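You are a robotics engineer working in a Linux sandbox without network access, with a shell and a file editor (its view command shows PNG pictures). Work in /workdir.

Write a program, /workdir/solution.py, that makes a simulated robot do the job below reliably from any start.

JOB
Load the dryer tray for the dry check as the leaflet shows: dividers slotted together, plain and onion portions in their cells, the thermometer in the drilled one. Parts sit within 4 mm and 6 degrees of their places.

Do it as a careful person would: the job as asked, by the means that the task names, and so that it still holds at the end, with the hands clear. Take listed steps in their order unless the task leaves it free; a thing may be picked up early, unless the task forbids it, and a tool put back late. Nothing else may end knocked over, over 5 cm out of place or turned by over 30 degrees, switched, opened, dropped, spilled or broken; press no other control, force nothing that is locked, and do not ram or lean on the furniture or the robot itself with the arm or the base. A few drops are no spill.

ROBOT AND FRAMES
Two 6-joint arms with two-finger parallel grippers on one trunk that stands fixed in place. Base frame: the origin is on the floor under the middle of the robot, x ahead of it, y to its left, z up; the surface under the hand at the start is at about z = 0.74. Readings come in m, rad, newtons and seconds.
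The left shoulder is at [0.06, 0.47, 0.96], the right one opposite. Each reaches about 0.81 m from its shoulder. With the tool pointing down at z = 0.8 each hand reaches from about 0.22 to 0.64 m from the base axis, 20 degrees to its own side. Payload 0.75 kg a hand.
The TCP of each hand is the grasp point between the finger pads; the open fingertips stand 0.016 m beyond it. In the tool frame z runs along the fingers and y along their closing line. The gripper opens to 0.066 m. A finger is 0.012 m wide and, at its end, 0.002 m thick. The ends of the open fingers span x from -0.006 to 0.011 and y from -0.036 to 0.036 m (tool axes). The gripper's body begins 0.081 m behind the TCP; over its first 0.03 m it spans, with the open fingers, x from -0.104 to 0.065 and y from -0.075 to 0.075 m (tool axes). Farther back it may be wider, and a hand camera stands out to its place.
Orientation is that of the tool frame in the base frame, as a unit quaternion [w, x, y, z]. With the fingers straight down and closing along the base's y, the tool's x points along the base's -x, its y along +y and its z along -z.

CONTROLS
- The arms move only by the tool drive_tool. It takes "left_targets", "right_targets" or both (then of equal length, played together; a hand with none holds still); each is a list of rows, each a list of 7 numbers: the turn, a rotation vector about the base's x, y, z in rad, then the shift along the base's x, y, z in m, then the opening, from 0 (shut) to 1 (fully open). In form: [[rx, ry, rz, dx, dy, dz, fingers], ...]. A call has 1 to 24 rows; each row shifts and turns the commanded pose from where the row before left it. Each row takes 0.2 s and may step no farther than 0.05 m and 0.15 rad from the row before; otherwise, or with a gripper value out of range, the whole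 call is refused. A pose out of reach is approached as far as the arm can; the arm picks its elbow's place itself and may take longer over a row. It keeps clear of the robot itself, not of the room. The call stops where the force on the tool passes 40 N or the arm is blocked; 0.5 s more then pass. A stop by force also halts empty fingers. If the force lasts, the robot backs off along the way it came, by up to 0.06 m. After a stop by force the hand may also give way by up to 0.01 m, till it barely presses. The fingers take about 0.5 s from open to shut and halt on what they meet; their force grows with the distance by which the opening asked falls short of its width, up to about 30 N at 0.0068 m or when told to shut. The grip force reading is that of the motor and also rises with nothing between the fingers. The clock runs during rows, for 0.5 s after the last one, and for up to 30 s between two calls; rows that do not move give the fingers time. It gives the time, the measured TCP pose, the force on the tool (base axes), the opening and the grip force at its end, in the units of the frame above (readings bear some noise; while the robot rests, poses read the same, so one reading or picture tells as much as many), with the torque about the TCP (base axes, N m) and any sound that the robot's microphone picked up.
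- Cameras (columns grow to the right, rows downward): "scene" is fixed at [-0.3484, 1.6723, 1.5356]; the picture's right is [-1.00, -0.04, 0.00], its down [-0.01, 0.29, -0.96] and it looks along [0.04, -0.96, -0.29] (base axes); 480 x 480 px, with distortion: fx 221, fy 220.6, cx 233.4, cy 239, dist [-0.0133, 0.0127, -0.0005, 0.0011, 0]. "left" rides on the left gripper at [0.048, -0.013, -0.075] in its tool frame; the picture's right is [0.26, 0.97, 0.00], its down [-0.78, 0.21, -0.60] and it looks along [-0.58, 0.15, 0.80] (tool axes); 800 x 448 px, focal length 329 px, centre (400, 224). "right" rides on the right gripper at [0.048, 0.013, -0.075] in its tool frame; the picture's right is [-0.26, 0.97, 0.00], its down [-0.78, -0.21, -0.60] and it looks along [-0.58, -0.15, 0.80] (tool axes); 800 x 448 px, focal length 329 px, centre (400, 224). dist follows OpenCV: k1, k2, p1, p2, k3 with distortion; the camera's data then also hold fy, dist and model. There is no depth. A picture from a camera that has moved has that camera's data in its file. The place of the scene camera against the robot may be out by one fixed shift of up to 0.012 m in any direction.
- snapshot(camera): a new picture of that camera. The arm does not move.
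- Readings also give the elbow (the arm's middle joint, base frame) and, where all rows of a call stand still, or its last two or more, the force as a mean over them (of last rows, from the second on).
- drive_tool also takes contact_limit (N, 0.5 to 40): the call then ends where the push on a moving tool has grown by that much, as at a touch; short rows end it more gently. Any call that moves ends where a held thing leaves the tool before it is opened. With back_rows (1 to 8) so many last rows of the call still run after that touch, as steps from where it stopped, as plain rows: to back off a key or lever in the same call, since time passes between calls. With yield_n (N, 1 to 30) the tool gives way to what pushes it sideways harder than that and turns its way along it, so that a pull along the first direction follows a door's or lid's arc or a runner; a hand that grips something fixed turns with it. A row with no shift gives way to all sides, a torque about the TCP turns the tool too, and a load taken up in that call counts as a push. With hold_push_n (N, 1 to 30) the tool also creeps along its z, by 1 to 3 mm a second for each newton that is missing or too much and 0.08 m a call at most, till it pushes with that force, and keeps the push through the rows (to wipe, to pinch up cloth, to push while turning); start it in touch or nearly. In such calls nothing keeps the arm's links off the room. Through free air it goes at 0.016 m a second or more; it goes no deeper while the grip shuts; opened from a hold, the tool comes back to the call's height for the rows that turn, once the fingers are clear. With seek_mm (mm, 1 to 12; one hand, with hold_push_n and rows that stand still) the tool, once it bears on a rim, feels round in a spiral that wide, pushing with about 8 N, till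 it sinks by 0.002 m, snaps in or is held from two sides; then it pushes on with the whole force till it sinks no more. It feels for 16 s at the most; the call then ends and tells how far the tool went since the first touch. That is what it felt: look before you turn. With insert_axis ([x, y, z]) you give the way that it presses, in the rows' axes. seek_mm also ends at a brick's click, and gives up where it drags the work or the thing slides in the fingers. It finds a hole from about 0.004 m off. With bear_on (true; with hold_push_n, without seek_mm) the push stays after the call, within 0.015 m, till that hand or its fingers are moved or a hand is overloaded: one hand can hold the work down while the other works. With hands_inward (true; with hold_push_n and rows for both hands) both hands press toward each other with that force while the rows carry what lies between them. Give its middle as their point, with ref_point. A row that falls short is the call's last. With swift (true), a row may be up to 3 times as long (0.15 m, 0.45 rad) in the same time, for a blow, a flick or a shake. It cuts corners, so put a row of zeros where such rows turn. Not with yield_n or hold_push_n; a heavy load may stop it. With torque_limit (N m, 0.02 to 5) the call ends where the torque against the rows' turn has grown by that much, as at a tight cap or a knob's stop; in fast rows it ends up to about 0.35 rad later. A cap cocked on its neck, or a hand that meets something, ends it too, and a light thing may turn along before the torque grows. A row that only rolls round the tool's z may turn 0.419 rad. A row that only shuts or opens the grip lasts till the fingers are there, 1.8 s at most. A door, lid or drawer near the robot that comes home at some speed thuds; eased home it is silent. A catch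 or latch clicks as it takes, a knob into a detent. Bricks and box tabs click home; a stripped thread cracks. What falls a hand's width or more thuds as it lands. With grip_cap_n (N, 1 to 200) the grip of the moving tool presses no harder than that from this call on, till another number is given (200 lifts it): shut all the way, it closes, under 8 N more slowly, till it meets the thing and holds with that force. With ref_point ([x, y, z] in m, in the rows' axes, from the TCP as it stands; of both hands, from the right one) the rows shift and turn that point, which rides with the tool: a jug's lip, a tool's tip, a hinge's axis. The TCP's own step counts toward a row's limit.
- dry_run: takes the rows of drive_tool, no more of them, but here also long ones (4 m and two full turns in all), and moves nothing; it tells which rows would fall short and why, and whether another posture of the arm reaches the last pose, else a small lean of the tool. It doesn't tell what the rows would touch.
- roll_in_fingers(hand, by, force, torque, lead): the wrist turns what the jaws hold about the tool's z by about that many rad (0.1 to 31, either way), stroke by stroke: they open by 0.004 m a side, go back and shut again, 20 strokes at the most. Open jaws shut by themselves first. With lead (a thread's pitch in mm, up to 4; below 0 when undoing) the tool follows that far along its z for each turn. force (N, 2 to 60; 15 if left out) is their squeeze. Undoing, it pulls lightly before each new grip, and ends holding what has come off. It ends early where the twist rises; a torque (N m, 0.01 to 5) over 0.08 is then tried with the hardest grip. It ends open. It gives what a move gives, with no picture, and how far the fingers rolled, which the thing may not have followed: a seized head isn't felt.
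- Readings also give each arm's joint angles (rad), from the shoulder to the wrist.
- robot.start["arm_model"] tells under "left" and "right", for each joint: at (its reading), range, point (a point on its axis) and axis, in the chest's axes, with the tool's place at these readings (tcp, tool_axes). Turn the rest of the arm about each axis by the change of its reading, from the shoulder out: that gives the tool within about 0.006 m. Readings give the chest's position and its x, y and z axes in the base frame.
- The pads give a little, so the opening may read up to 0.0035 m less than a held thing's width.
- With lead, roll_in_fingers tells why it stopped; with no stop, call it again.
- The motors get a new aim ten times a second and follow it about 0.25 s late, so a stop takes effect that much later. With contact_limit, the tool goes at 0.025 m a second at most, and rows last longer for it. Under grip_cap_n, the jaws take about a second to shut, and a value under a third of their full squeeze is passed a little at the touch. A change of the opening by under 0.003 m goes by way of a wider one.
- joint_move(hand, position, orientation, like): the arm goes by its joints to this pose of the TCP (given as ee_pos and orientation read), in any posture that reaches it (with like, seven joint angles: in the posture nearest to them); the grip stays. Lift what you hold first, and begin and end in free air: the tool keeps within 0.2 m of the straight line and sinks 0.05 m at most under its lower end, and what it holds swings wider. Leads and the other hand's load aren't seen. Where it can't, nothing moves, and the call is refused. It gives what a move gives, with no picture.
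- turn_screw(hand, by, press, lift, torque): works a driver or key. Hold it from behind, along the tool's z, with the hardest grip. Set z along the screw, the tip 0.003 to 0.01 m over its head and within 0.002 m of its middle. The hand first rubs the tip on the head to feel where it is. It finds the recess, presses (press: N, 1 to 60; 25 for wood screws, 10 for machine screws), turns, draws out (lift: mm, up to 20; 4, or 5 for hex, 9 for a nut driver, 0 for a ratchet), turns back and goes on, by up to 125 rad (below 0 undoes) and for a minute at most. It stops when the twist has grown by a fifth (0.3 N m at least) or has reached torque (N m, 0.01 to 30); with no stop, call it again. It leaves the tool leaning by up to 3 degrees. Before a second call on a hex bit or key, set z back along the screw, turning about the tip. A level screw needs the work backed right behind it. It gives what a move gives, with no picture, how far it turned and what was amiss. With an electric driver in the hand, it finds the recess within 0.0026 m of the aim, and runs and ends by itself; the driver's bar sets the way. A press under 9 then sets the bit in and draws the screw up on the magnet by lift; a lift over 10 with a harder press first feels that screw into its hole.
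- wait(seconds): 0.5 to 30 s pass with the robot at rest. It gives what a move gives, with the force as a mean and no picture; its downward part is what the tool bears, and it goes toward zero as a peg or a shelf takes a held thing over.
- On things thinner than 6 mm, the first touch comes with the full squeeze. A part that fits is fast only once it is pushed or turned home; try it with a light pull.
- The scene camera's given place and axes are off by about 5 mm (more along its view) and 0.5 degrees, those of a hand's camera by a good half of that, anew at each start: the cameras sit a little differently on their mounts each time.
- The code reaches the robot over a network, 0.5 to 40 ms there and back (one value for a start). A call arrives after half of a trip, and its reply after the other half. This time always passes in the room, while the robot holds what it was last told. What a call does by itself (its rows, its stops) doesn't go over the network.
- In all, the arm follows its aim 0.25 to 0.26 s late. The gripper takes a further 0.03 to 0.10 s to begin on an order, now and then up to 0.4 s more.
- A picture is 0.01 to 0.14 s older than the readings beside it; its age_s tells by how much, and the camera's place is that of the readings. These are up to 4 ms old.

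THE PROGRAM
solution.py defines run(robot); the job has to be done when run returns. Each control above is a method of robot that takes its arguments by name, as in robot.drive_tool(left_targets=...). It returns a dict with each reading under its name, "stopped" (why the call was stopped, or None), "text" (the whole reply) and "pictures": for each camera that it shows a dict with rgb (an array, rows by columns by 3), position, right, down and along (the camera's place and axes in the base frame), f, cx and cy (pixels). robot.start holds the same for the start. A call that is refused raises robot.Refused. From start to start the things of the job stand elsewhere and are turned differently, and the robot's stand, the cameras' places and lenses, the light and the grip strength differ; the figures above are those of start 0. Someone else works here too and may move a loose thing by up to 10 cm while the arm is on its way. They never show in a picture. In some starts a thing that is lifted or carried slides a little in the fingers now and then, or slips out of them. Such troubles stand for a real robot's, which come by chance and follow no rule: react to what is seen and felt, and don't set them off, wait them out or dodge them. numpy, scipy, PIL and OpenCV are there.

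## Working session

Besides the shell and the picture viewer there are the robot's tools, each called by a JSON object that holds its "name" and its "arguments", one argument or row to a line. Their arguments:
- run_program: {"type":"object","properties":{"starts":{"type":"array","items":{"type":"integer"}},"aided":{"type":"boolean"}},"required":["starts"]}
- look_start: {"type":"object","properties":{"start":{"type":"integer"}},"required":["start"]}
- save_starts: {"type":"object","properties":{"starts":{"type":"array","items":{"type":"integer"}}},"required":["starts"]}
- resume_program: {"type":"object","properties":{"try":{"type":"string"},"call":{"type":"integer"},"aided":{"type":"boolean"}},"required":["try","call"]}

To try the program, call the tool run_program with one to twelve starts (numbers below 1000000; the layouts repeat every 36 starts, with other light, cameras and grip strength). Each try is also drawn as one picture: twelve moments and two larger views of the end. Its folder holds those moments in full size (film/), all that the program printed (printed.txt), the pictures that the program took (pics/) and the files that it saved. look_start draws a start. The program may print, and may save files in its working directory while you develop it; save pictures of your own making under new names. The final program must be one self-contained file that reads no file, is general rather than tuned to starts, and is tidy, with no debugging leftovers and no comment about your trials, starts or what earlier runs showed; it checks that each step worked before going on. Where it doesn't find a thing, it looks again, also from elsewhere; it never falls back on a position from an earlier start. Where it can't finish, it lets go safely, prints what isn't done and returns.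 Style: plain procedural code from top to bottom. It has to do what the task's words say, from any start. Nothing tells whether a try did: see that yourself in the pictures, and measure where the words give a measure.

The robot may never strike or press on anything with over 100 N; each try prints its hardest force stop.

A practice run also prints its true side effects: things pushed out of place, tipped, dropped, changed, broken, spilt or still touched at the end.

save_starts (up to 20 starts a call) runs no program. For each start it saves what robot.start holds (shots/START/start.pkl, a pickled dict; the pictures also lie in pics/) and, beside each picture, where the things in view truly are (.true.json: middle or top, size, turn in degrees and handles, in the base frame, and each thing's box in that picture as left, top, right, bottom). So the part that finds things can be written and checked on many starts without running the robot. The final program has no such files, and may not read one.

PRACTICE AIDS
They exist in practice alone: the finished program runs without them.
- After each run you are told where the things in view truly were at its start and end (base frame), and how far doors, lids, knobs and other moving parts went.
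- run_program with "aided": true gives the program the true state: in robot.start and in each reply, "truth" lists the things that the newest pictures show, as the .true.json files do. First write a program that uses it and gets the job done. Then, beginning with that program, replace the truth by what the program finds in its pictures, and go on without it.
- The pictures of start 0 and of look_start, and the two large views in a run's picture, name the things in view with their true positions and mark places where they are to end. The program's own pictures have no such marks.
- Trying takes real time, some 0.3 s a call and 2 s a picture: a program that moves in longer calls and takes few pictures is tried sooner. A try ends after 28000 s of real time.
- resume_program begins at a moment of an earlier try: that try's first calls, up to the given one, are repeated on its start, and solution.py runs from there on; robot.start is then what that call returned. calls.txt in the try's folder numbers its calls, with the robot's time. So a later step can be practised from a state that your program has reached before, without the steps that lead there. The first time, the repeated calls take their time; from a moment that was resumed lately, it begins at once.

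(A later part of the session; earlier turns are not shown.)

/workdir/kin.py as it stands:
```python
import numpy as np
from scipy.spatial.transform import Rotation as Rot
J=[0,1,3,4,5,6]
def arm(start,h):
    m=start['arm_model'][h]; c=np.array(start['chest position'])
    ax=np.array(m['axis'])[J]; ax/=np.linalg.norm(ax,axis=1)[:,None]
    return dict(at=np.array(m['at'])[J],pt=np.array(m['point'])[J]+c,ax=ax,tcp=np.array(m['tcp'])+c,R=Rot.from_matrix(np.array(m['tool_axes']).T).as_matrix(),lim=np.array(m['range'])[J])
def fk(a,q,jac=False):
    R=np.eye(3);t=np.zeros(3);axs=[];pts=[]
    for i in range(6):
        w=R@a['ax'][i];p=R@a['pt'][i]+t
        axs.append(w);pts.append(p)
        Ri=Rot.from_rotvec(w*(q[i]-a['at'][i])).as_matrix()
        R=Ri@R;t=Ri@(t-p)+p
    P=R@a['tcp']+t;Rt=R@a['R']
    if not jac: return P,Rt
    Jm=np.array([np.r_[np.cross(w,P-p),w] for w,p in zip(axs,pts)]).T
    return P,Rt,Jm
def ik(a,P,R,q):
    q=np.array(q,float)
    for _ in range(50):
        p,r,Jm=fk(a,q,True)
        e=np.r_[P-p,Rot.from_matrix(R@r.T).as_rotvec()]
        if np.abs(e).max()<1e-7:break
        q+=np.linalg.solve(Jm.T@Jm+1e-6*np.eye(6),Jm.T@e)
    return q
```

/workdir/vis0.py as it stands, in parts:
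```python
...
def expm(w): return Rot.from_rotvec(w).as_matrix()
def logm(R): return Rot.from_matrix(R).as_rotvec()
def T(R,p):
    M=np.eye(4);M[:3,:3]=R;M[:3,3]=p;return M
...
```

View /workdir/v/m.png

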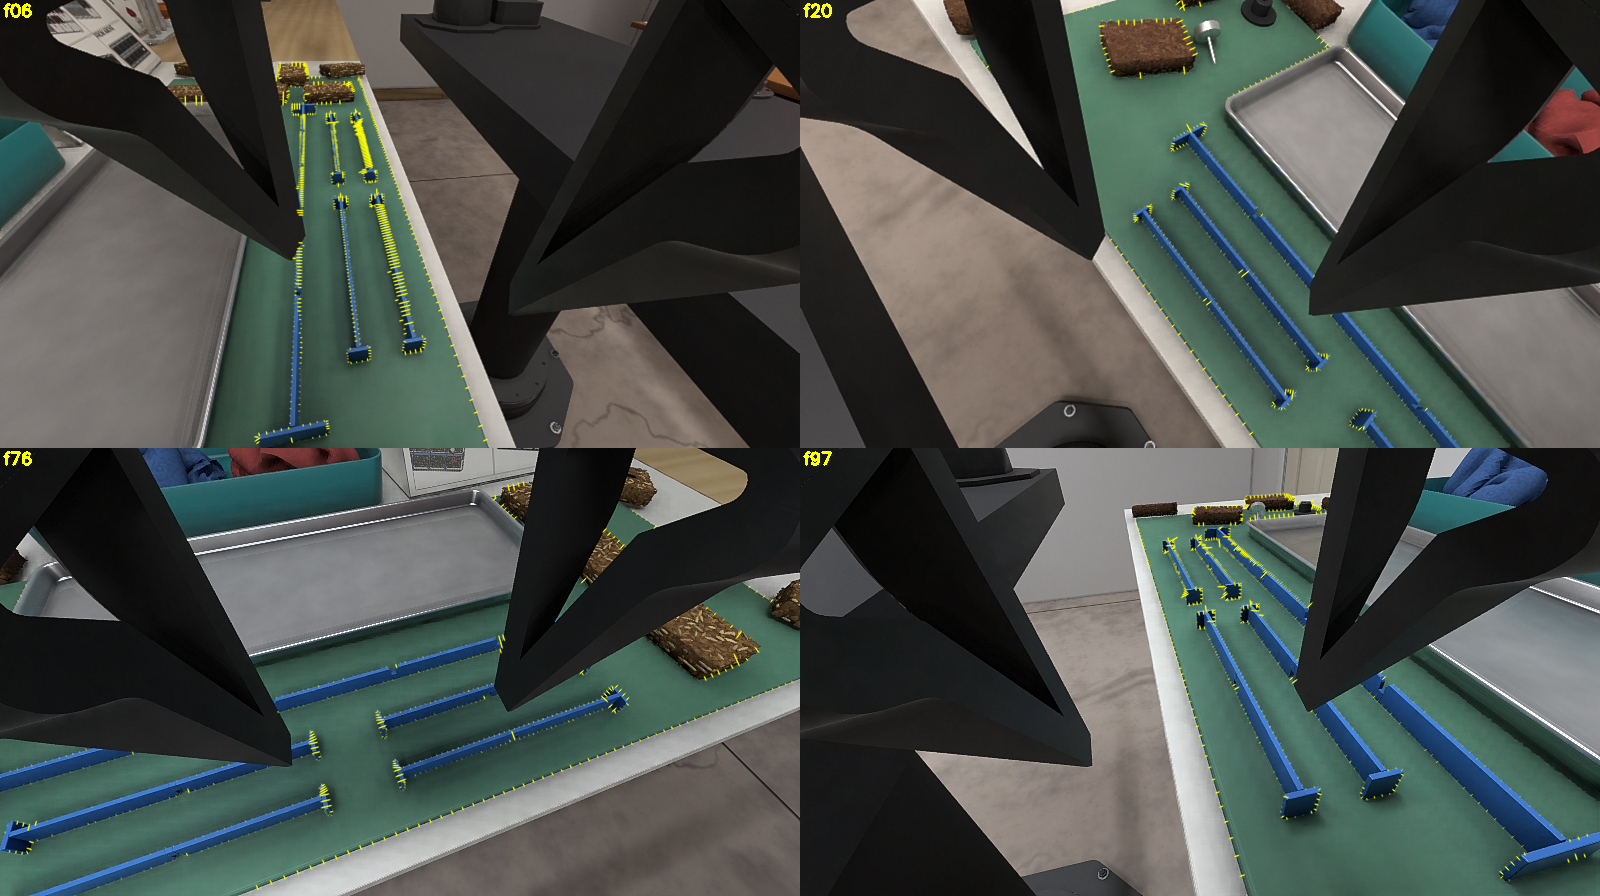

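View /workdir/v/m2.png

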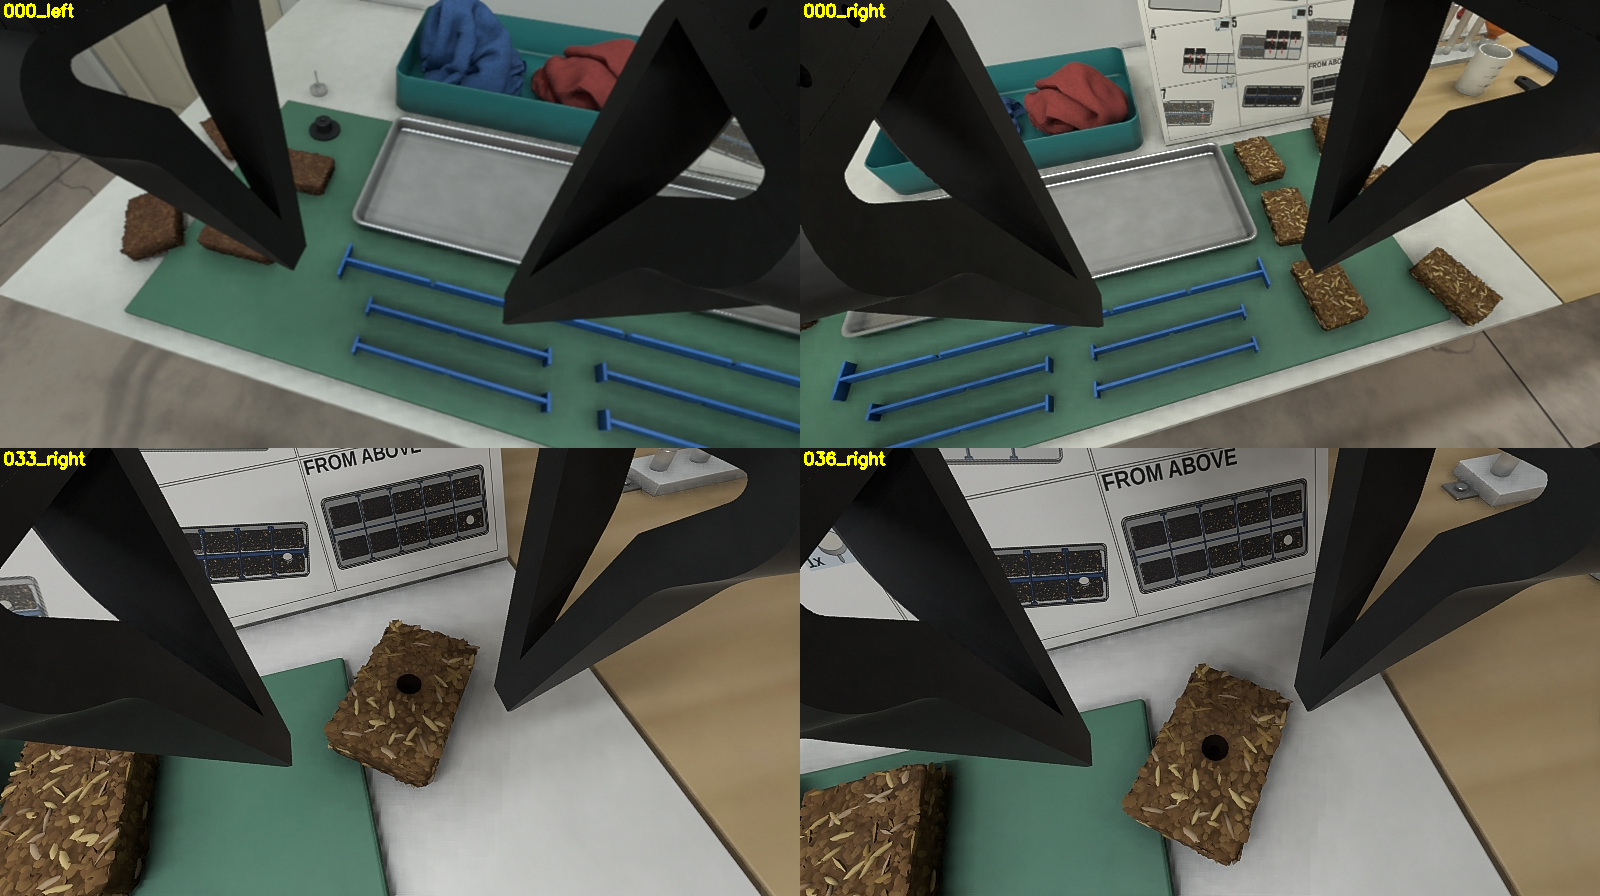

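```bash
cd /workdir && cat > fit2.py <<'EOF'
from vis0 import *
from kin import *
import pickle,sys
np.set_printoptions(precision=2,suppress=True,linewidth=200)
run=sys.argv[1]
L=pickle.load(open(run+'/log.pkl','rb'));cams=pickle.load(open(run+'/cams.pkl','rb'))
def chain(a,q):
    R=np.eye(3);t=np.zeros(3);axs=[];pts=[]
    for i in range(6):
        w=R@a['ax'][i];p=R@a['pt'][i]+t
        axs.append(w);pts.append(p)
        Ri=expm(w*(q[i]-a['at'][i]));R=Ri@R;t=Ri@(t-p)+p
    return np.array(axs),np.array(pts),R@a['tcp']+t,R@a['R']
def grav(axs,pts,P,Rt,Cp):
    coms=[(1,0.8,pts[1]*.3+pts[2]*.7),(2,0.35,pts[2]*.65+pts[4]*.35),(3,0.4,pts[2]*.2+pts[4]*.8),(4,0.12,P-Rt[:,2]*0.15),(5,0.55,P-Rt[:,2]*0.1+Rt[:,0]*0.01)]
    return np.array([sum(m*axs[j]@np.cross(c-pts[j],[0,0,-9.81]) for l,m,c in coms if l>=j) for j in range(6)])
for h in('left','right'):
    cs=[c for c in cams if c['h']==h]
    if len(cs)<20: continue
    a=arm(L[0]['r'],h)
    if len(sys.argv)>2: print(a['pt'],a['ax'])
    D=[];qp=a['at']
    for c in cs:
        q=np.array(c['r'][h+'_joint angles'])[J];axs,pts,P,Rt=chain(a,q)
        C=c['C'];Cm=c['Cm'];e=np.r_[Cm[:3,3]-C[:3,3],logm(Cm[:3,:3]@C[:3,:3].T)]
        Jq=np.array([np.r_[np.cross(w,C[:3,3]-p),w] for w,p in zip(axs,pts)]).T
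        Jc=np.zeros((6,6));Jc[:3,:3]=Rt;Jc[3:,3:]=Rt
        Jb=np.eye(6);Jb[:3,3:]=np.array([np.cross(w,C[:3,3]-pts[1]) for w in np.eye(3)]).T
        W=np.linalg.inv(np.linalg.inv(c['H']+np.eye(6))*2+np.diag([.0003**2]*3+[.001**2]*3))
        D.append(dict(e=e,Jq=Jq,Jc=Jc,Jb=Jb,W=np.linalg.cholesky(W).T,tau=grav(axs,pts,P,Rt,C[:3,3]),q=q,dq=q-qp,C=C,P=P,Rt=Rt));qp=q
    feats=dict(off=lambda d:d['Jq'],cam=lambda d:d['Jc'],base=lambda d:d['Jb'],flex=lambda d:d['Jq']*d['tau'],gsign=lambda d:d['Jq']*np.tanh(d['tau']/0.03),dirn=lambda d:d['Jq']*np.tanh(d['dq']/0.01),gain=lambda d:d['Jq']*(d['q']-a['at']),
       s1=lambda d:d['Jq']*np.sin(d['q']),c1=lambda d:d['Jq']*np.cos(d['q']))
    for use in(['off','cam'],['off','cam','base'],['off','cam','flex'],['off','cam','gsign'],['off','cam','dirn'],['off','cam','gain'],['off','cam','flex','gsign'],['off','cam','flex','gsign','dirn'],['off','cam','flex','gsign','dirn','gain','base']):
        A=[np.hstack([feats[u](d) for u in use]) for d in D];w=np.ones(len(D))
        for it in range(6):
            AA=np.vstack([d['W']@x*k for d,x,k in zip(D,A,w)]);b=np.concatenate([d['W']@d['e']*k for d,k in zip(D,w)])
            x=np.linalg.solve(AA.T@AA+np.eye(AA.shape[1])/0.03**2,AA.T@b)
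            r=np.array([d['e']-y@x for d,y in zip(D,A)]);ch=np.array([np.linalg.norm(d['W']@k) for d,k in zip(D,r)]);w=1/np.sqrt(1+(ch/np.median(ch)/1.5)**4)
        rt=np.array([k[:3]+np.cross(k[3:],d['P']-d['C'][:3,3]) for d,k in zip(D,r)])
        print(h,use,'chi',np.median(ch).round(2),'tcp mm',np.median(abs(rt),0)*1480,'deg',np.degrees(np.median(abs(r[:,3:]),0))*1.48)
        if len(use)>=4:
            for i,u in enumerate(use): print('     ',u,x[6*i:6*i+6]*1000)
    pickle.dump((D,r),open(f'v/D_{h}.pkl','wb'))
EOF
python fit2.py runs/007_start3 1
```

```text
[[0.06 0.47 0.91]
 [0.06 0.47 0.96]
 [0.11 0.41 1.25]
 [0.24 0.26 1.27]
 [0.31 0.18 1.27]
 [0.31 0.18 1.17]] [[ 0.    0.   -1.  ]
 [ 0.76  0.65  0.  ]
 [ 0.76  0.65  0.  ]
 [-0.65  0.76 -0.06]
 [ 0.76  0.65 -0.  ]
 [ 0.01 -0.    1.  ]]
left ['off', 'cam'] chi 2.72 tcp mm [0.84 0.67 0.89] deg [0.16 0.43 0.1 ]
left ['off', 'cam', 'base'] chi 2.43 tcp mm [0.63 0.51 0.88] deg [0.15 0.43 0.09]
left ['off', 'cam', 'flex'] chi 2.64 tcp mm [0.79 0.62 0.85] deg [0.15 0.38 0.09]
left ['off', 'cam', 'gsign'] chi 2.68 tcp mm [0.85 0.72 0.93] deg [0.14 0.4  0.09]
left ['off', 'cam', 'dirn'] chi 2.69 tcp mm [0.82 0.68 0.77] deg [0.15 0.43 0.1 ]
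left ['off', 'cam', 'gain'] chi 2.66 tcp mm [0.72 0.66 0.82] deg [0.15 0.4  0.09]
left ['off', 'cam', 'flex', 'gsign'] chi 2.65 tcp mm [0.79 0.65 0.85] deg [0.15 0.37 0.09]
      off [-23.99   0.78   1.76  53.81   2.67  18.92]
      cam [ 2.95  1.86  0.03 -1.76 -5.84 32.85]
      flex [ 0.    0.17  0.12 -2.5  -4.6  -3.21]
      gsign [ 0.    0.78  1.76 -0.19 -0.15  0.65]
left ['off', 'cam', 'flex', 'gsign', 'dirn'] chi 2.65 tcp mm [0.78 0.68 0.85] deg [0.15 0.37 0.09]
      off [-23.98   0.97   1.46  53.84   2.59  19.03]
      cam [ 2.96  1.86 -0.   -1.77 -5.84 32.98]
      flex [ 0.    0.12  0.33 -2.48 -5.08 -3.37]
      gsign [ 0.    0.97  1.46 -0.13 -0.16  0.57]
      dirn [-0.08  0.15  0.1   0.11 -0.08  0.01]
left ['off', 'cam', 'flex', 'gsign', 'dirn', 'gain', 'base'] chi 2.12 tcp mm [0.64 0.56 0.73] deg [0.12 0.35 0.07]
      off [-8.54 -1.56  3.11 54.3   1.75 -0.31]
      cam [ 2.6   0.38 -0.31 -2.08 -6.93  7.54]
      flex [  0.    -1.62   1.02 -15.61 -15.76   0.37]
      gsign [ 0.   -1.56  3.11 -0.21 -0.46  1.42]
      dirn [-0.21  0.12 -0.07  0.07 -0.23 -0.19]
      gain [ 2.14 13.06  0.02 -4.16 -4.7   0.27]
      base [ 3.17  1.39 -1.42  2.86  5.05  8.54]
[[ 0.06 -0.47  0.91]
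 [ 0.06 -0.47  0.96]
 [ 0.15 -0.36  1.23]
 [ 0.27 -0.2   1.22]
 [ 0.33 -0.12  1.21]
 [ 0.33 -0.12  1.11]] [[ 0.    0.    1.  ]
 [-0.79  0.62  0.  ]
 [-0.79  0.62  0.  ]
 [ 0.62  0.78 -0.07]
 [-0.79  0.62  0.  ]
 [-0.01 -0.01 -1.  ]]
right ['off', 'cam'] chi 3.71 tcp mm [0.76 0.8  1.2 ] deg [0.15 0.44 0.12]
right ['off', 'cam', 'base'] chi 2.2 tcp mm [0.58 0.54 0.65] deg [0.15 0.22 0.11]
right ['off', 'cam', 'flex'] chi 3.55 tcp mm [0.74 0.75 1.04] deg [0.19 0.41 0.13]
right ['off', 'cam', 'gsign'] chi 3.73 tcp mm [0.77 0.8  1.22] deg [0.17 0.43 0.13]
right ['off', 'cam', 'dirn'] chi 3.83 tcp mm [0.77 0.79 1.11] deg [0.16 0.44 0.12]
right ['off', 'cam', 'gain'] chi 3.54 tcp mm [0.75 0.75 1.07] deg [0.21 0.4  0.1 ]
right ['off', 'cam', 'flex', 'gsign'] chi 3.45 tcp mm [0.72 0.76 1.05] deg [0.19 0.37 0.12]
      off [-15.31  -5.57   4.28  53.26  -7.29 -20.61]
      cam [  2.6   -2.25   0.38  -6.12  -5.32 -29.89]
      flex [  0.     0.59  -1.42  17.43 -11.05  -2.37]
      gsign [ 0.   -5.57  4.28 -0.7   0.89 -0.19]
right ['off', 'cam', 'flex', 'gsign', 'dirn'] chi 3.43 tcp mm [0.75 0.82 1.02] deg [0.19 0.36 0.12]
      off [-15.33  -5.59   4.49  53.31  -7.32 -20.53]
      cam [  2.59  -2.26   0.41  -6.04  -5.29 -29.96]
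      flex [  0.     0.58  -1.51  17.31 -11.61  -2.32]
      gsign [ 0.   -5.59  4.49 -0.72  0.95 -0.19]
      dirn [ 0.22 -0.05 -0.22 -0.07 -0.2   0.2 ]
right ['off', 'cam', 'flex', 'gsign', 'dirn', 'gain', 'base'] chi 1.91 tcp mm [0.6  0.47 0.64] deg [0.1  0.21 0.08]
      off [ -9.11  -4.61  -7.05  48.42  -3.11 -22.36]
      cam [  2.45  -1.63  -1.43  -3.18  -7.34 -28.52]
      flex [  0.     0.     0.87 -12.56 -12.96  -1.09]
      gsign [ 0.   -4.61 -7.05  0.28  0.16  0.53]
      dirn [-0.12  0.02 -0.03 -0.14 -0.13 -0.22]
      gain [-1.09  2.21  2.71  0.36 -0.56  0.94]
      base [-2.93 -1.41 -0.09 -5.59 15.59 -9.11]
```

```bash
cd /workdir && python fit2.py runs/005_start5 | tail -12; cat > fr1.py <<'EOF'
from kin import *
import pickle,sys
import matplotlib; matplotlib.use('Agg'); import matplotlib.pyplot as plt
EOF
python fr1.py; python -c "import numba" ; python -c "import mujoco"; python -c "import torch"; python -c "import sklearn"; python -c "import cv2,scipy,numpy;print(cv2.__version__,scipy.__version__,numpy.__version__)"; sed -n '/^def run/,$p' runs/005_start5/solution.py
```

```text
4.12.0 1.16.1 2.3.5
def run(robot):
    print(os.getcwd(), os.path.exists('/workdir/lib0.py'))
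    D=Dev(robot)
    for h,sg in(('left',1),):
        p=np.array([0.5,0.2*sg,0.86])
        D.go(h,p,DOWN)
        D.wait(2,h);D.wait(2,h)
        for ax in range(3):
            for k,s in enumerate([1]*10+[-1]*20+[1]*10):
                p=p.copy();p[ax]+=s*(0.003 if ax==2 else 0.0015)
                D.go(h,p,DOWN,quiet=True,tag='ax%d'%ax)
        rng=np.random.default_rng(0)
        for i in range(40):
            a=rng.uniform(-0.9,0.1); rad=rng.uniform(0.3,0.58)
            p=np.array([0.06+rad*np.cos(a),0.47+rad*np.sin(a),rng.uniform(0.85,0.95)])
            R=rv(rng.uniform(-15,15),rng.uniform(-15,5),0)*rv(0,0,rng.uniform(-100,30))*DOWN
            D.go(h,p,R,tag='rand')
            D.wait(1,h,tag='randw')
            D.snap(h)
    D.save()Traceback (most recent call last):
  File "/workdir/fit2.py", line 6, in <module>
    L=pickle.load(open(run+'/log.pkl','rb'));cams=pickle.load(open(run+'/cams.pkl','rb'))
                                                              ~~~~^^^^^^^^^^^^^^^^^^^^^^
FileNotFoundError: [Errno 2] No such file or directory: 'runs/005_start5/cams.pkl'
Traceback (most recent call last):
  File "/workdir/fr1.py", line 3, in <module>
    import matplotlib; matplotlib.use('Agg'); import matplotlib.pyplot as plt
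    ^^^^^^^^^^^^^^^^^
ModuleNotFoundError: No module named 'matplotlib'
Traceback (most recent call last):
  File "<string>", line 1, in <module>
    import numba
ModuleNotFoundError: No module named 'numba'
Traceback (most recent call last):
  File "<string>", line 1, in <module>
    import torch
ModuleNotFoundError: No module named 'torch'
Traceback (most recent call last):
  File "<string>", line 1, in <module>
    import sklearn
ModuleNotFoundError: No module named 'sklearn'
```

```bash
cd /workdir && cat > plot.py <<'EOF'
import numpy as np,cv2
COL=[(200,0,0),(0,0,220),(0,150,0),(0,140,220),(160,0,160),(0,0,0)]
def panel(series,title='',size=(480,300),line=False):
    W,H=size;im=np.full((H,W,3),255,np.uint8)
    xs=np.concatenate([np.asarray(s[0],float) for s in series]);ys=np.concatenate([np.asarray(s[1],float) for s in series])
    x0,x1,y0,y1=xs.min(),xs.max()+1e-9,ys.min(),ys.max()+1e-9
    f=lambda x,y:(int(45+(x-x0)/(x1-x0)*(W-55)),int(H-22-(y-y0)/(y1-y0)*(H-42)))
    for t in np.linspace(0,1,5):
        x=x0+t*(x1-x0);y=y0+t*(y1-y0)
        cv2.line(im,f(x,y0),f(x,y1),(225,225,225));cv2.line(im,f(x0,y),f(x1,y),(225,225,225))
        cv2.putText(im,'%.3g'%x,(f(x,y0)[0]-18,H-6),0,0.38,(0,0,0));cv2.putText(im,'%.3g'%y,(1,f(x0,y)[1]+4),0,0.38,(0,0,0))
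    for s,c in zip(series,COL):
        p=[f(x,y) for x,y in zip(s[0],s[1])]
        for a in p: cv2.circle(im,a,2,c,-1)
        if line:
            for a,b in zip(p,p[1:]): cv2.line(im,a,b,c)
    cv2.putText(im,title,(50,14),0,0.5,(0,0,0));return im
def grid(ps,cols,out):
    ps=list(ps)
    while len(ps)%cols: ps.append(np.zeros_like(ps[0]))
    cv2.imwrite(out,np.vstack([np.hstack(ps[i:i+cols]) for i in range(0,len(ps),cols)]))
EOF
cat > fr1.py <<'EOF'
from kin import *
from plot import *
import pickle,sys
L=pickle.load(open(sys.argv[1]+'/log.pkl','rb'));h=sys.argv[2]
a=arm(L[0]['r'],h);rows=[];qp=a['at']
for e in L:
    if e['kind'] not in('go','wait') or e['h']!=h: continue
    r=e['r'];q=np.array(r[h+'_joint angles'])[J];qc=ik(a,e['p'],e['R'],q)
    P,R,Jm=fk(a,q,True);tau=Jm.T@np.r_[r[h+'_force'],r[h+'_ft_torque']]
    rows.append(np.r_[q,q-qc,tau,q-qp,e['tag'][:2]=='ax']);qp=q
A=np.array(rows);ax=A[:,-1]>0
ps=[]
for j in range(6):
    ps.append(panel([(A[m,12+j],A[m,6+j]*1000) for m in(ax,~ax) if m.any()],'j%d e(mrad) vs tau'%j))
for j in range(6):
    ps.append(panel([(A[m,j],A[m,12+j]) for m in(A[:,18+j]>0.004,A[:,18+j]<-0.004,abs(A[:,18+j])<=0.004) if m.any()],'j%d tau vs q (blue +, red -)'%j))
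grid(ps,3,'v/p.png')
EOF
python fr1.py runs/005_start5 left; cp v/p.png v/p1.png; python fr1.py runs/007_start3 right
```

```text
(no output)
```

View /workdir/v/p1.png

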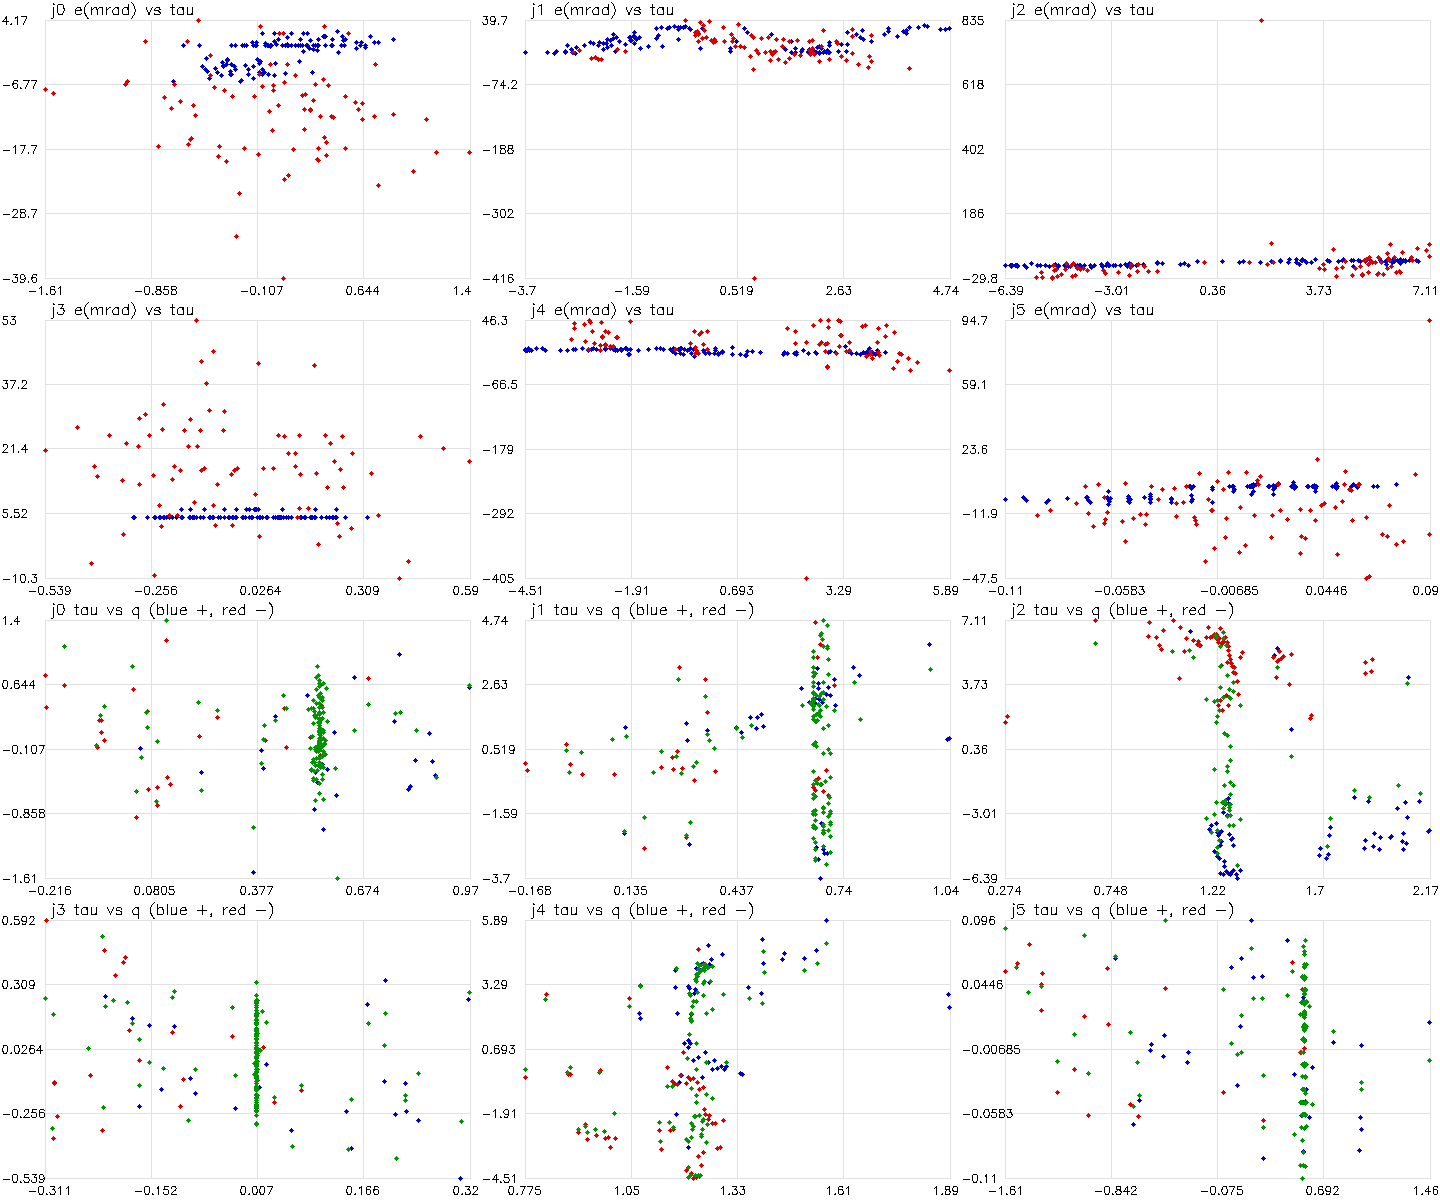

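View /workdir/v/p.png

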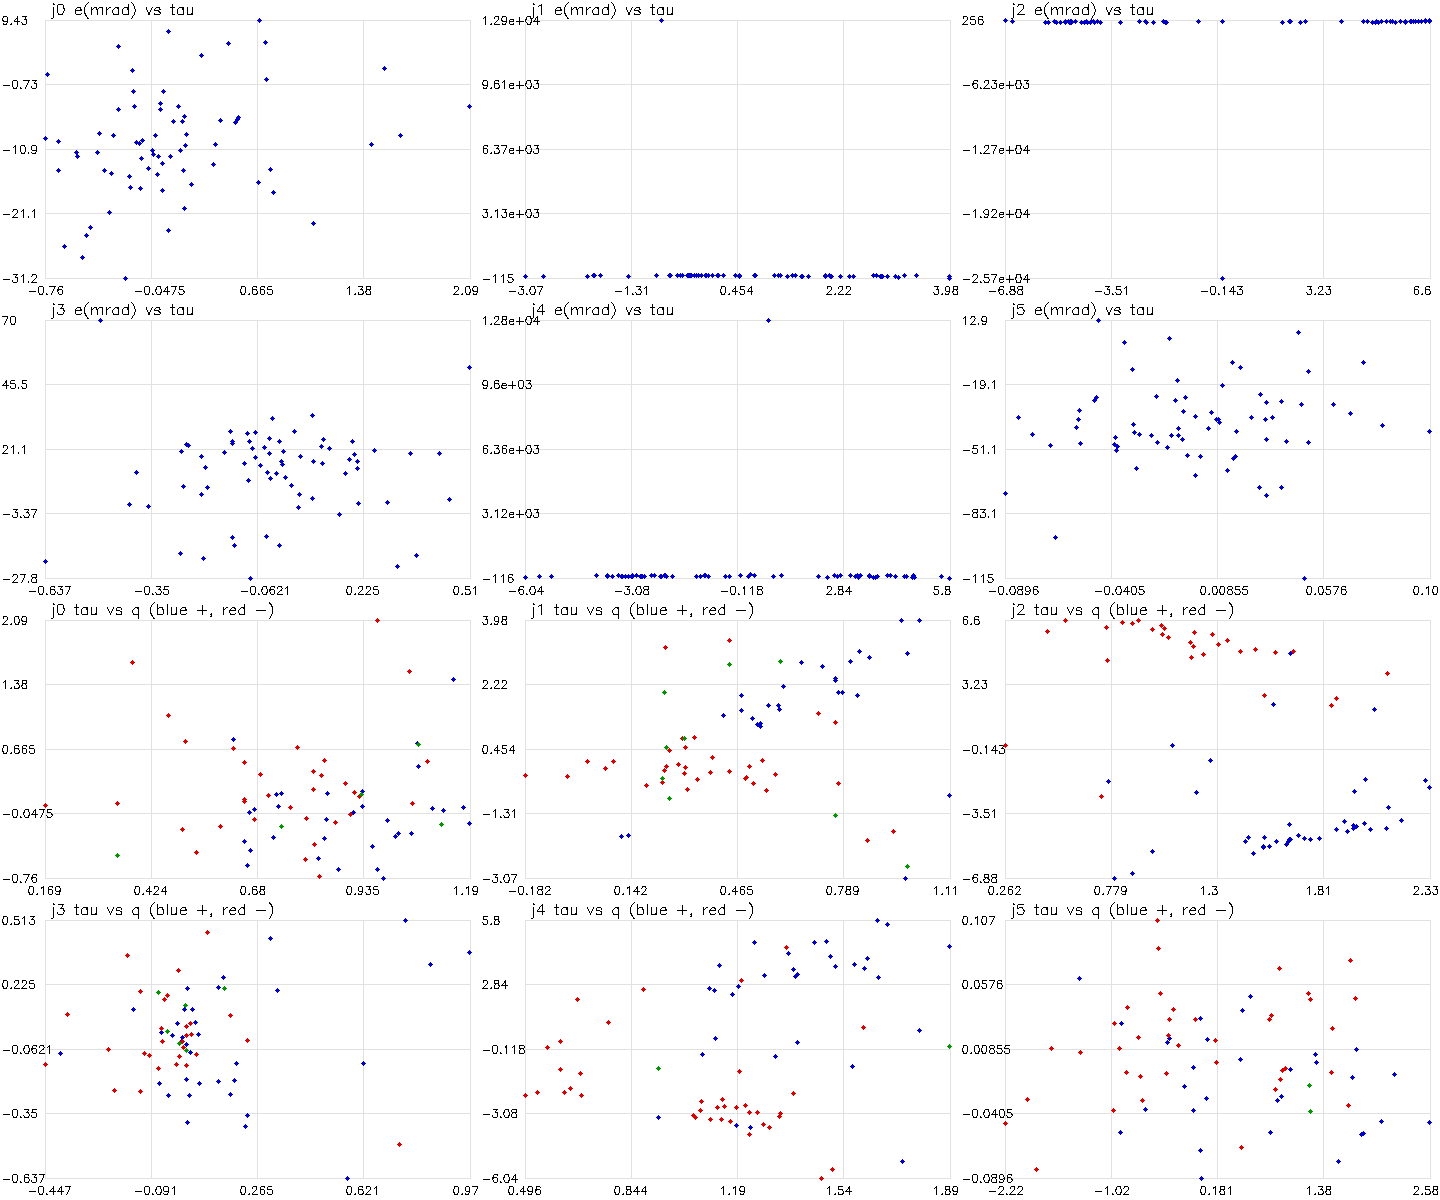

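```bash
cd /workdir && cat > fr2.py <<'EOF'
from kin import *
from plot import *
import pickle,sys
np.set_printoptions(precision=2,suppress=True,linewidth=200)
L=pickle.load(open(sys.argv[1]+'/log.pkl','rb'));h=sys.argv[2]
a=arm(L[0]['r'],h);rows=[];qp=a['at']
for e in L:
    if e['kind'] not in('go','wait') or e['h']!=h or e['tag'][:2]!='ax': continue
    r=e['r'];q=np.array(r[h+'_joint angles'])[J];qc=ik(a,e['p'],e['R'],q)
    P,R,Jm=fk(a,q,True);rad=np.cross(Jm[3:,1],[0,0,1]);rad/=np.linalg.norm(rad);B=np.array([rad,Jm[3:,1],[0,0,1]])
    rows.append(np.r_[q,q-qc,B@r[h+'_force'],B@r[h+'_ft_torque']]);qp=q
A=np.array(rows);t=np.arange(len(A))
X=np.c_[A[:,12:18],np.ones(len(A))]
ps=[]
for j in range(6):
    c=np.linalg.lstsq(X,A[:,6+j]*1000,rcond=None)[0];print(j,c,np.std(A[:,6+j]*1000-X@c),np.std(A[:,6+j]*1000))
    ps.append(panel([(t,A[:,6+j]*1000),(t,X@c)],'e%d'%j,line=True))
for j in range(6): ps.append(panel([(t,A[:,12+j])],'w%d'%j,line=True))
grid(ps,3,'v/p.png');print(Jm.T[:,:3]@B.T)
EOF
python fr2.py runs/005_start5 left
```

```text
0 [ 0.04 -1.02  0.03  5.51 -1.29 32.4  -1.5 ] 1.2455049919075287 2.287088729081328
1 [ 0.67 -0.72 -3.46 21.64  5.32 -5.19 -2.53] 2.439914078390518 15.881050945942608
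2 [ -0.29   0.8   -0.71 -50.01  -8.28   7.89  19.76] 2.5145079182415806 8.038230830920693
3 [ 0.04  0.08  0.08 -1.4  -2.35  2.49  4.96] 0.5649504849078576 0.6393052753023729
4 [-0.08 -0.25 -0.12 18.53 15.64  3.56 -9.05] 1.5952470742142704 3.839454010857627
5 [ 0.05 -1.25  0.07  1.42 -1.52 53.49  0.37] 1.7195726761760675 3.4344507342419726
[[-0.   -0.51  0.  ]
 [-0.12  0.   -0.51]
 [-0.31 -0.   -0.27]
 [ 0.   -0.19  0.  ]
 [-0.2  -0.    0.01]
 [-0.    0.    0.  ]]
```

View /workdir/v/p.png

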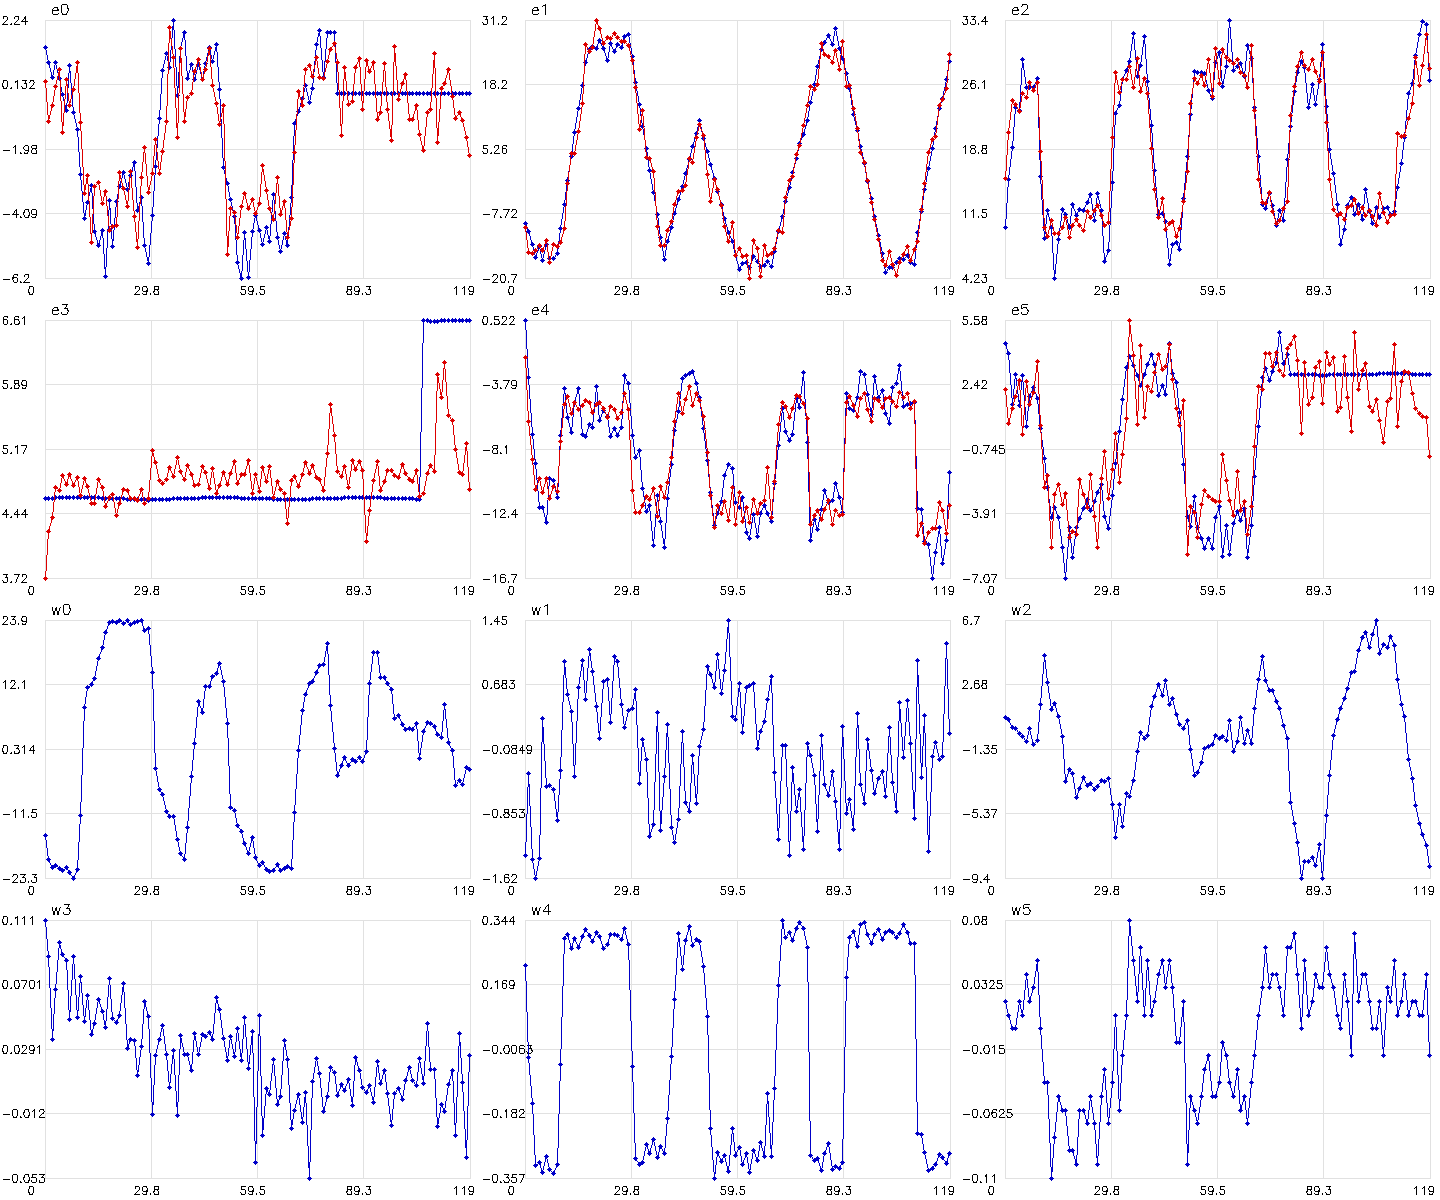

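```bash
cd /workdir && cat > fr3.py <<'EOF'
from kin import *
from plot import *
import pickle,sys
np.set_printoptions(precision=1,suppress=True,linewidth=200)
L=pickle.load(open(sys.argv[1]+'/log.pkl','rb'));h=sys.argv[2]
a=arm(L[0]['r'],h);rows=[];qp=a['at']
for e in L:
    if e['kind'] not in('go','wait') or e['h']!=h or e['tag'][:2]!='ax': continue
    r=e['r'];q=np.array(r[h+'_joint angles'])[J];qc=ik(a,e['p'],e['R'],q)
    P,R,Jm=fk(a,q,True);W=P-0.2*R[:,2]
    F=np.array(r[h+'_force']);Tq=np.array(r[h+'_ft_torque'])
    tau=np.r_[(Jm.T@np.r_[F,np.cross(W-P,F)])[:3],Jm[3:,3:].T@Tq]
    rows.append(np.r_[q*1000,qc*1000,tau,(np.array(r[h+'_ee_pos'])-e['p'])*1000])
A=np.array(rows)
for r in A[:45]: print(r[:6].astype(int),r[6:12]-r[:6],(r[12:18]*10).round().astype(int),r[18:])
print(L[5]['r']['text'])
EOF
python fr3.py runs/005_start5 left
```

```text
[ 550  665 1237    5 1241  552] [ -1.3   9.7 -10.   -4.6  -0.5  -4.4] [  7 -19  13  -1   2   0] [-2.7  0.   2. ]
[ 548  668 1234    5 1241  550] [ -0.9  11.3 -15.4  -4.6   3.3  -3.9] [  2 -23  18  -1   0   0] [-3.2  0.6  1.1]
[ 546  670 1229    5 1241  546] [ -0.4  14.  -18.9  -4.6   7.2  -1.4] [  7 -22  21   0  -2   0] [-3.   0.9  1.3]
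[ 545  672 1225    5 1243  546] [ -0.8  16.7 -23.5  -4.6   9.1  -2.9] [  8 -21  20  -1  -3   0] [-3.6  1.   1.5]
[ 543  679 1216    5 1244  543] [ -0.3  14.4 -23.2  -4.6  12.   -1.4] [  7 -20  22  -1  -3   0] [-3.3  1.4  0.8]
[ 541  681 1213    5 1248  543] [  0.2  17.2 -29.   -4.6  12.   -2.9] [ -1 -19  22  -1  -3   0] [-3.7  1.5  1. ]
[ 539  689 1201    5 1251  539] [  0.7  14.  -25.8  -4.6  13.   -0.3] [  3 -17  23  -1  -3   0] [-3.2  1.6  0.2]
[ 539  691 1192    5 1258  539] [ -0.7  16.8 -25.7  -4.6  10.1  -1.8] [  3 -22  21   0  -3   0] [-3.5  1.1  1.2]
[ 536  696 1183    5 1262  538] [  0.8  16.7 -25.7  -4.6  10.2  -2.3] [  3 -18  24  -1  -3   0] [-3.5  1.6  1. ]
[ 534  702 1175    5 1265  536] [  1.3  15.7 -26.8  -4.6  11.4  -1.7] [  5 -18  22   0  -3   0] [-3.1  1.7  0.5]
[ 534  702 1173    5 1265  536] [  2.8  10.7 -15.7  -4.6   7.2  -0.3] [  2 -19   7  -1   0   0] [-1.4  1.7  0.5]
[ 534  702 1175    5 1264  536] [ 4.3  5.8 -8.7 -4.6  4.1  1.2] [ -5 -16 -20  -1   3   0] [0.1 1.7 0.2]
[ 536  702 1187    5 1258  536] [  3.7   1.  -11.8  -4.6   6.    2.7] [ -3  -3 -19  -1   3   0] [-0.7  2.7 -2.9]
[ 538  702 1194    5 1253  536] [  3.2  -3.8 -10.   -4.6   7.    4.1] [ -2   6 -15  -1   3  -1] [-1.   2.3 -5.2]
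[ 538  702 1197    5 1251  538] [ 4.7 -8.6 -4.2 -4.6  5.   3.6] [  2   5 -17  -1   3  -1] [-0.4  2.2 -6.3]
[ 539  702 1210    5 1248  539] [  5.2 -13.3  -8.5  -4.6   4.1   4.1] [ -3  12 -19  -1   3   0] [-1.9  2.7 -9.3]
[ 541  702 1222    5 1241  539] [  4.6 -18.  -11.9  -4.6   7.2   5.6] [ -5  20 -18  -1   3  -1] [ -2.3   3.4 -12.5]
[ 541  702 1230    5 1237  539] [  6.1 -22.7 -11.4  -4.6   7.3   7.1] [ -3  36 -13  -1   3  -1] [ -2.9   4.3 -14.8]
[ 545  700 1237    5 1234  543] [  3.7 -25.3 -10.   -4.6   6.5   4.6] [ -6  33 -18  -1   3  -1] [ -3.6   3.4 -16.6]
[ 545  696 1248    5 1230  543] [  5.2 -25.9 -12.6  -4.6   6.7   6.1] [ -4  35 -18  -1   3  -1] [ -3.8   4.5 -17.3]
[ 548  691 1255    5 1229  546] [  3.7 -25.5 -11.3  -4.6   3.9   4.6] [ -2  42 -14  -1   3  -1] [ -3.8   3.4 -16.5]
[ 550  688 1264    5 1223  548] [  3.2 -27.  -12.   -4.6   6.2   4.1] [  0  39 -16  -1   3  -1] [ -3.8   3.5 -16.8]
[ 552  682 1272    5 1220  550] [  2.8 -25.5 -11.8  -4.6   5.6   3.7] [ -4  35 -17  -1   3  -1] [ -4.1   3.6 -16.7]
[ 553  675 1281    5 1216  552] [  3.3 -23.  -12.7  -4.6   5.9   3.2] [ -4  39 -17  -1   3  -1] [ -4.1   3.5 -15.9]
[ 555  674 1290    5 1211  553] [  2.9 -26.4 -13.7  -4.6   7.3   3.8] [ -1  37 -17  -1   3   0] [ -4.    3.6 -16.7]
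[ 557  668 1295    5 1208  555] [  2.4 -24.9 -10.7  -4.6   6.7   3.3] [ -5  40 -16  -1   3  -1] [ -3.6   3.4 -16.5]
[ 557  665 1306    5 1204  557] [  4.  -26.2 -13.8  -4.6   7.2   2.9] [ -5  38 -17  -1   3  -1] [ -4.    3.6 -16.5]
[ 559  660 1312    5 1201  559] [  3.6 -25.6 -11.9  -4.6   6.7   2.5] [ -2  37 -19   0   3   0] [ -4.2   3.7 -16.2]
[ 559  658 1314    5 1201  559] [  5.1 -27.9  -6.1  -4.6   3.2   4. ] [ -1  36 -16  -1   3   0] [ -3.1   3.7 -15.7]
[ 560  654 1323    5 1197  560] [  5.7 -28.2  -7.3  -4.6   3.7   4.6] [ -2  35 -18  -1   3  -1] [ -2.8   3.8 -16.5]
[ 560  654 1323    5 1197  560] [  4.1 -23.9 -15.1  -4.6   7.2   3. ] [-2 36 -4  0 -1  0] [ -4.4   3.8 -16.3]
[ 560  653 1323    5 1199  560] [  2.6 -18.6 -22.9  -4.6   8.7   1.5] [-3 32 23  0 -3  0] [ -6.1   3.9 -16.1]
[ 560  653 1316    5 1203  560] [  1.  -14.2 -23.8  -4.6   8.2  -0.1] [ 3 18 21 -1 -3 -1] [ -6.5   3.3 -14.2]
[ 560  653 1311    5 1204  560] [ -0.6  -9.9 -26.7  -4.6  10.7  -1.7] [ 0 24 26  0 -3  0] [ -6.9   2.5 -12.7]
[ 559  653 1304    5 1206  560] [ -1.1  -5.4 -27.7  -4.6  12.3  -3.2] [ 1 11 24  0 -3  0] [ -6.4   2.3 -10.5]
[ 557  653 1297    5 1210  559] [ -0.7  -1.  -28.7  -4.6  11.9  -3.8] [ 6 11 25  0 -3  1] [-6.3  2.4 -8.7]
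[ 557  653 1292    5 1211  557] [ -2.2   3.5 -31.8  -4.6  14.6  -3.3] [ 5  6 22  0 -3  0] [-6.2  1.9 -7.3]
[ 553  653 1279    5 1218  555] [  0.2   8.  -27.   -4.6  11.2  -2.9] [-2 -8 21  0 -3  0] [-5.4  2.  -4. ]
[ 553  653 1272    5 1220  553] [ -1.3  12.5 -28.3  -4.6  12.9  -2.4] [  5 -17  20   0  -3   1] [-5.   1.4 -1.9]
[ 552  653 1267    5 1222  552] [ -1.8  17.1 -31.6  -4.6  14.7  -2.9] [  2 -16  22   0  -3   0] [-5.2  1.9 -0.8]
[ 548  654 1267    5 1223  550] [ -0.3  13.3 -26.5  -4.6  11.4  -3.4] [ -1 -11  16   0  -2   0] [-4.3  1.  -0.5]
[ 546  654 1267    5 1223  548] [ -0.8  10.5 -21.4  -4.6   9.1  -3.9] [  5 -11   1   0   0   0] [-3.9  0.3 -0.6]
[ 543  654 1267    5 1223  545] [ -0.3   7.7 -16.4  -4.6   6.9  -3.4] [ 6 -8 -7  0  1  0] [-2.9  0.1 -0.6]
[ 541  654 1267    5 1222  541] [ -0.8   5.  -11.4  -4.6   5.6  -1.9] [  5  -5 -17   0   3   0] [-2.3 -0.2 -0.9]
[ 538  654 1272    5 1222  539] [ -0.3   2.3 -11.5  -4.6   3.4  -2.4] [ -1  -3 -13   0   2   1] [-2.8  0.1 -2. ]
t: 8.5
left_ee_pos: [0.4998, 0.2006, 0.8611]
left_orientation: [-0.002, -0.002, 1.0, -0.001]
left_force: [-17.1, 10.0, 0.5]
left_ft_torque: [0.06, -0.07, 0.01]
left_grip_width: 0.0663
left_grip_force: 0.1
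left_joint angles: [0.548, 0.668, 0.0, 1.234, 0.005, 1.241, 0.55]
left_elbow: [0.2577, 0.3497, 1.1605]
right_ee_pos: [0.3357, -0.1142, 1.0434]
right_orientation: [-0.002, -0.001, 1.0, -0.005]
right_force: [1.3, 1.4, 0.6]
right_ft_torque: [-0.12, 0.17, 0.01]
right_grip_width: 0.0658
right_grip_force: 0.0
right_joint angles: [0.913, 0.328, 0.0, 1.182, -0.002, 1.644, 0.911]
right_elbow: [0.1508, -0.3471, 1.2267]
left joints allow a turn about the tool's z of: [3.491, -2.443]
chest position: [-0.0001, -0.0001, 0.9601]
chest axes: [[1.0, 0.0, 0.0], [0.0, 1.0, 0.0], [0.0, 0.0, 1.0]]
```

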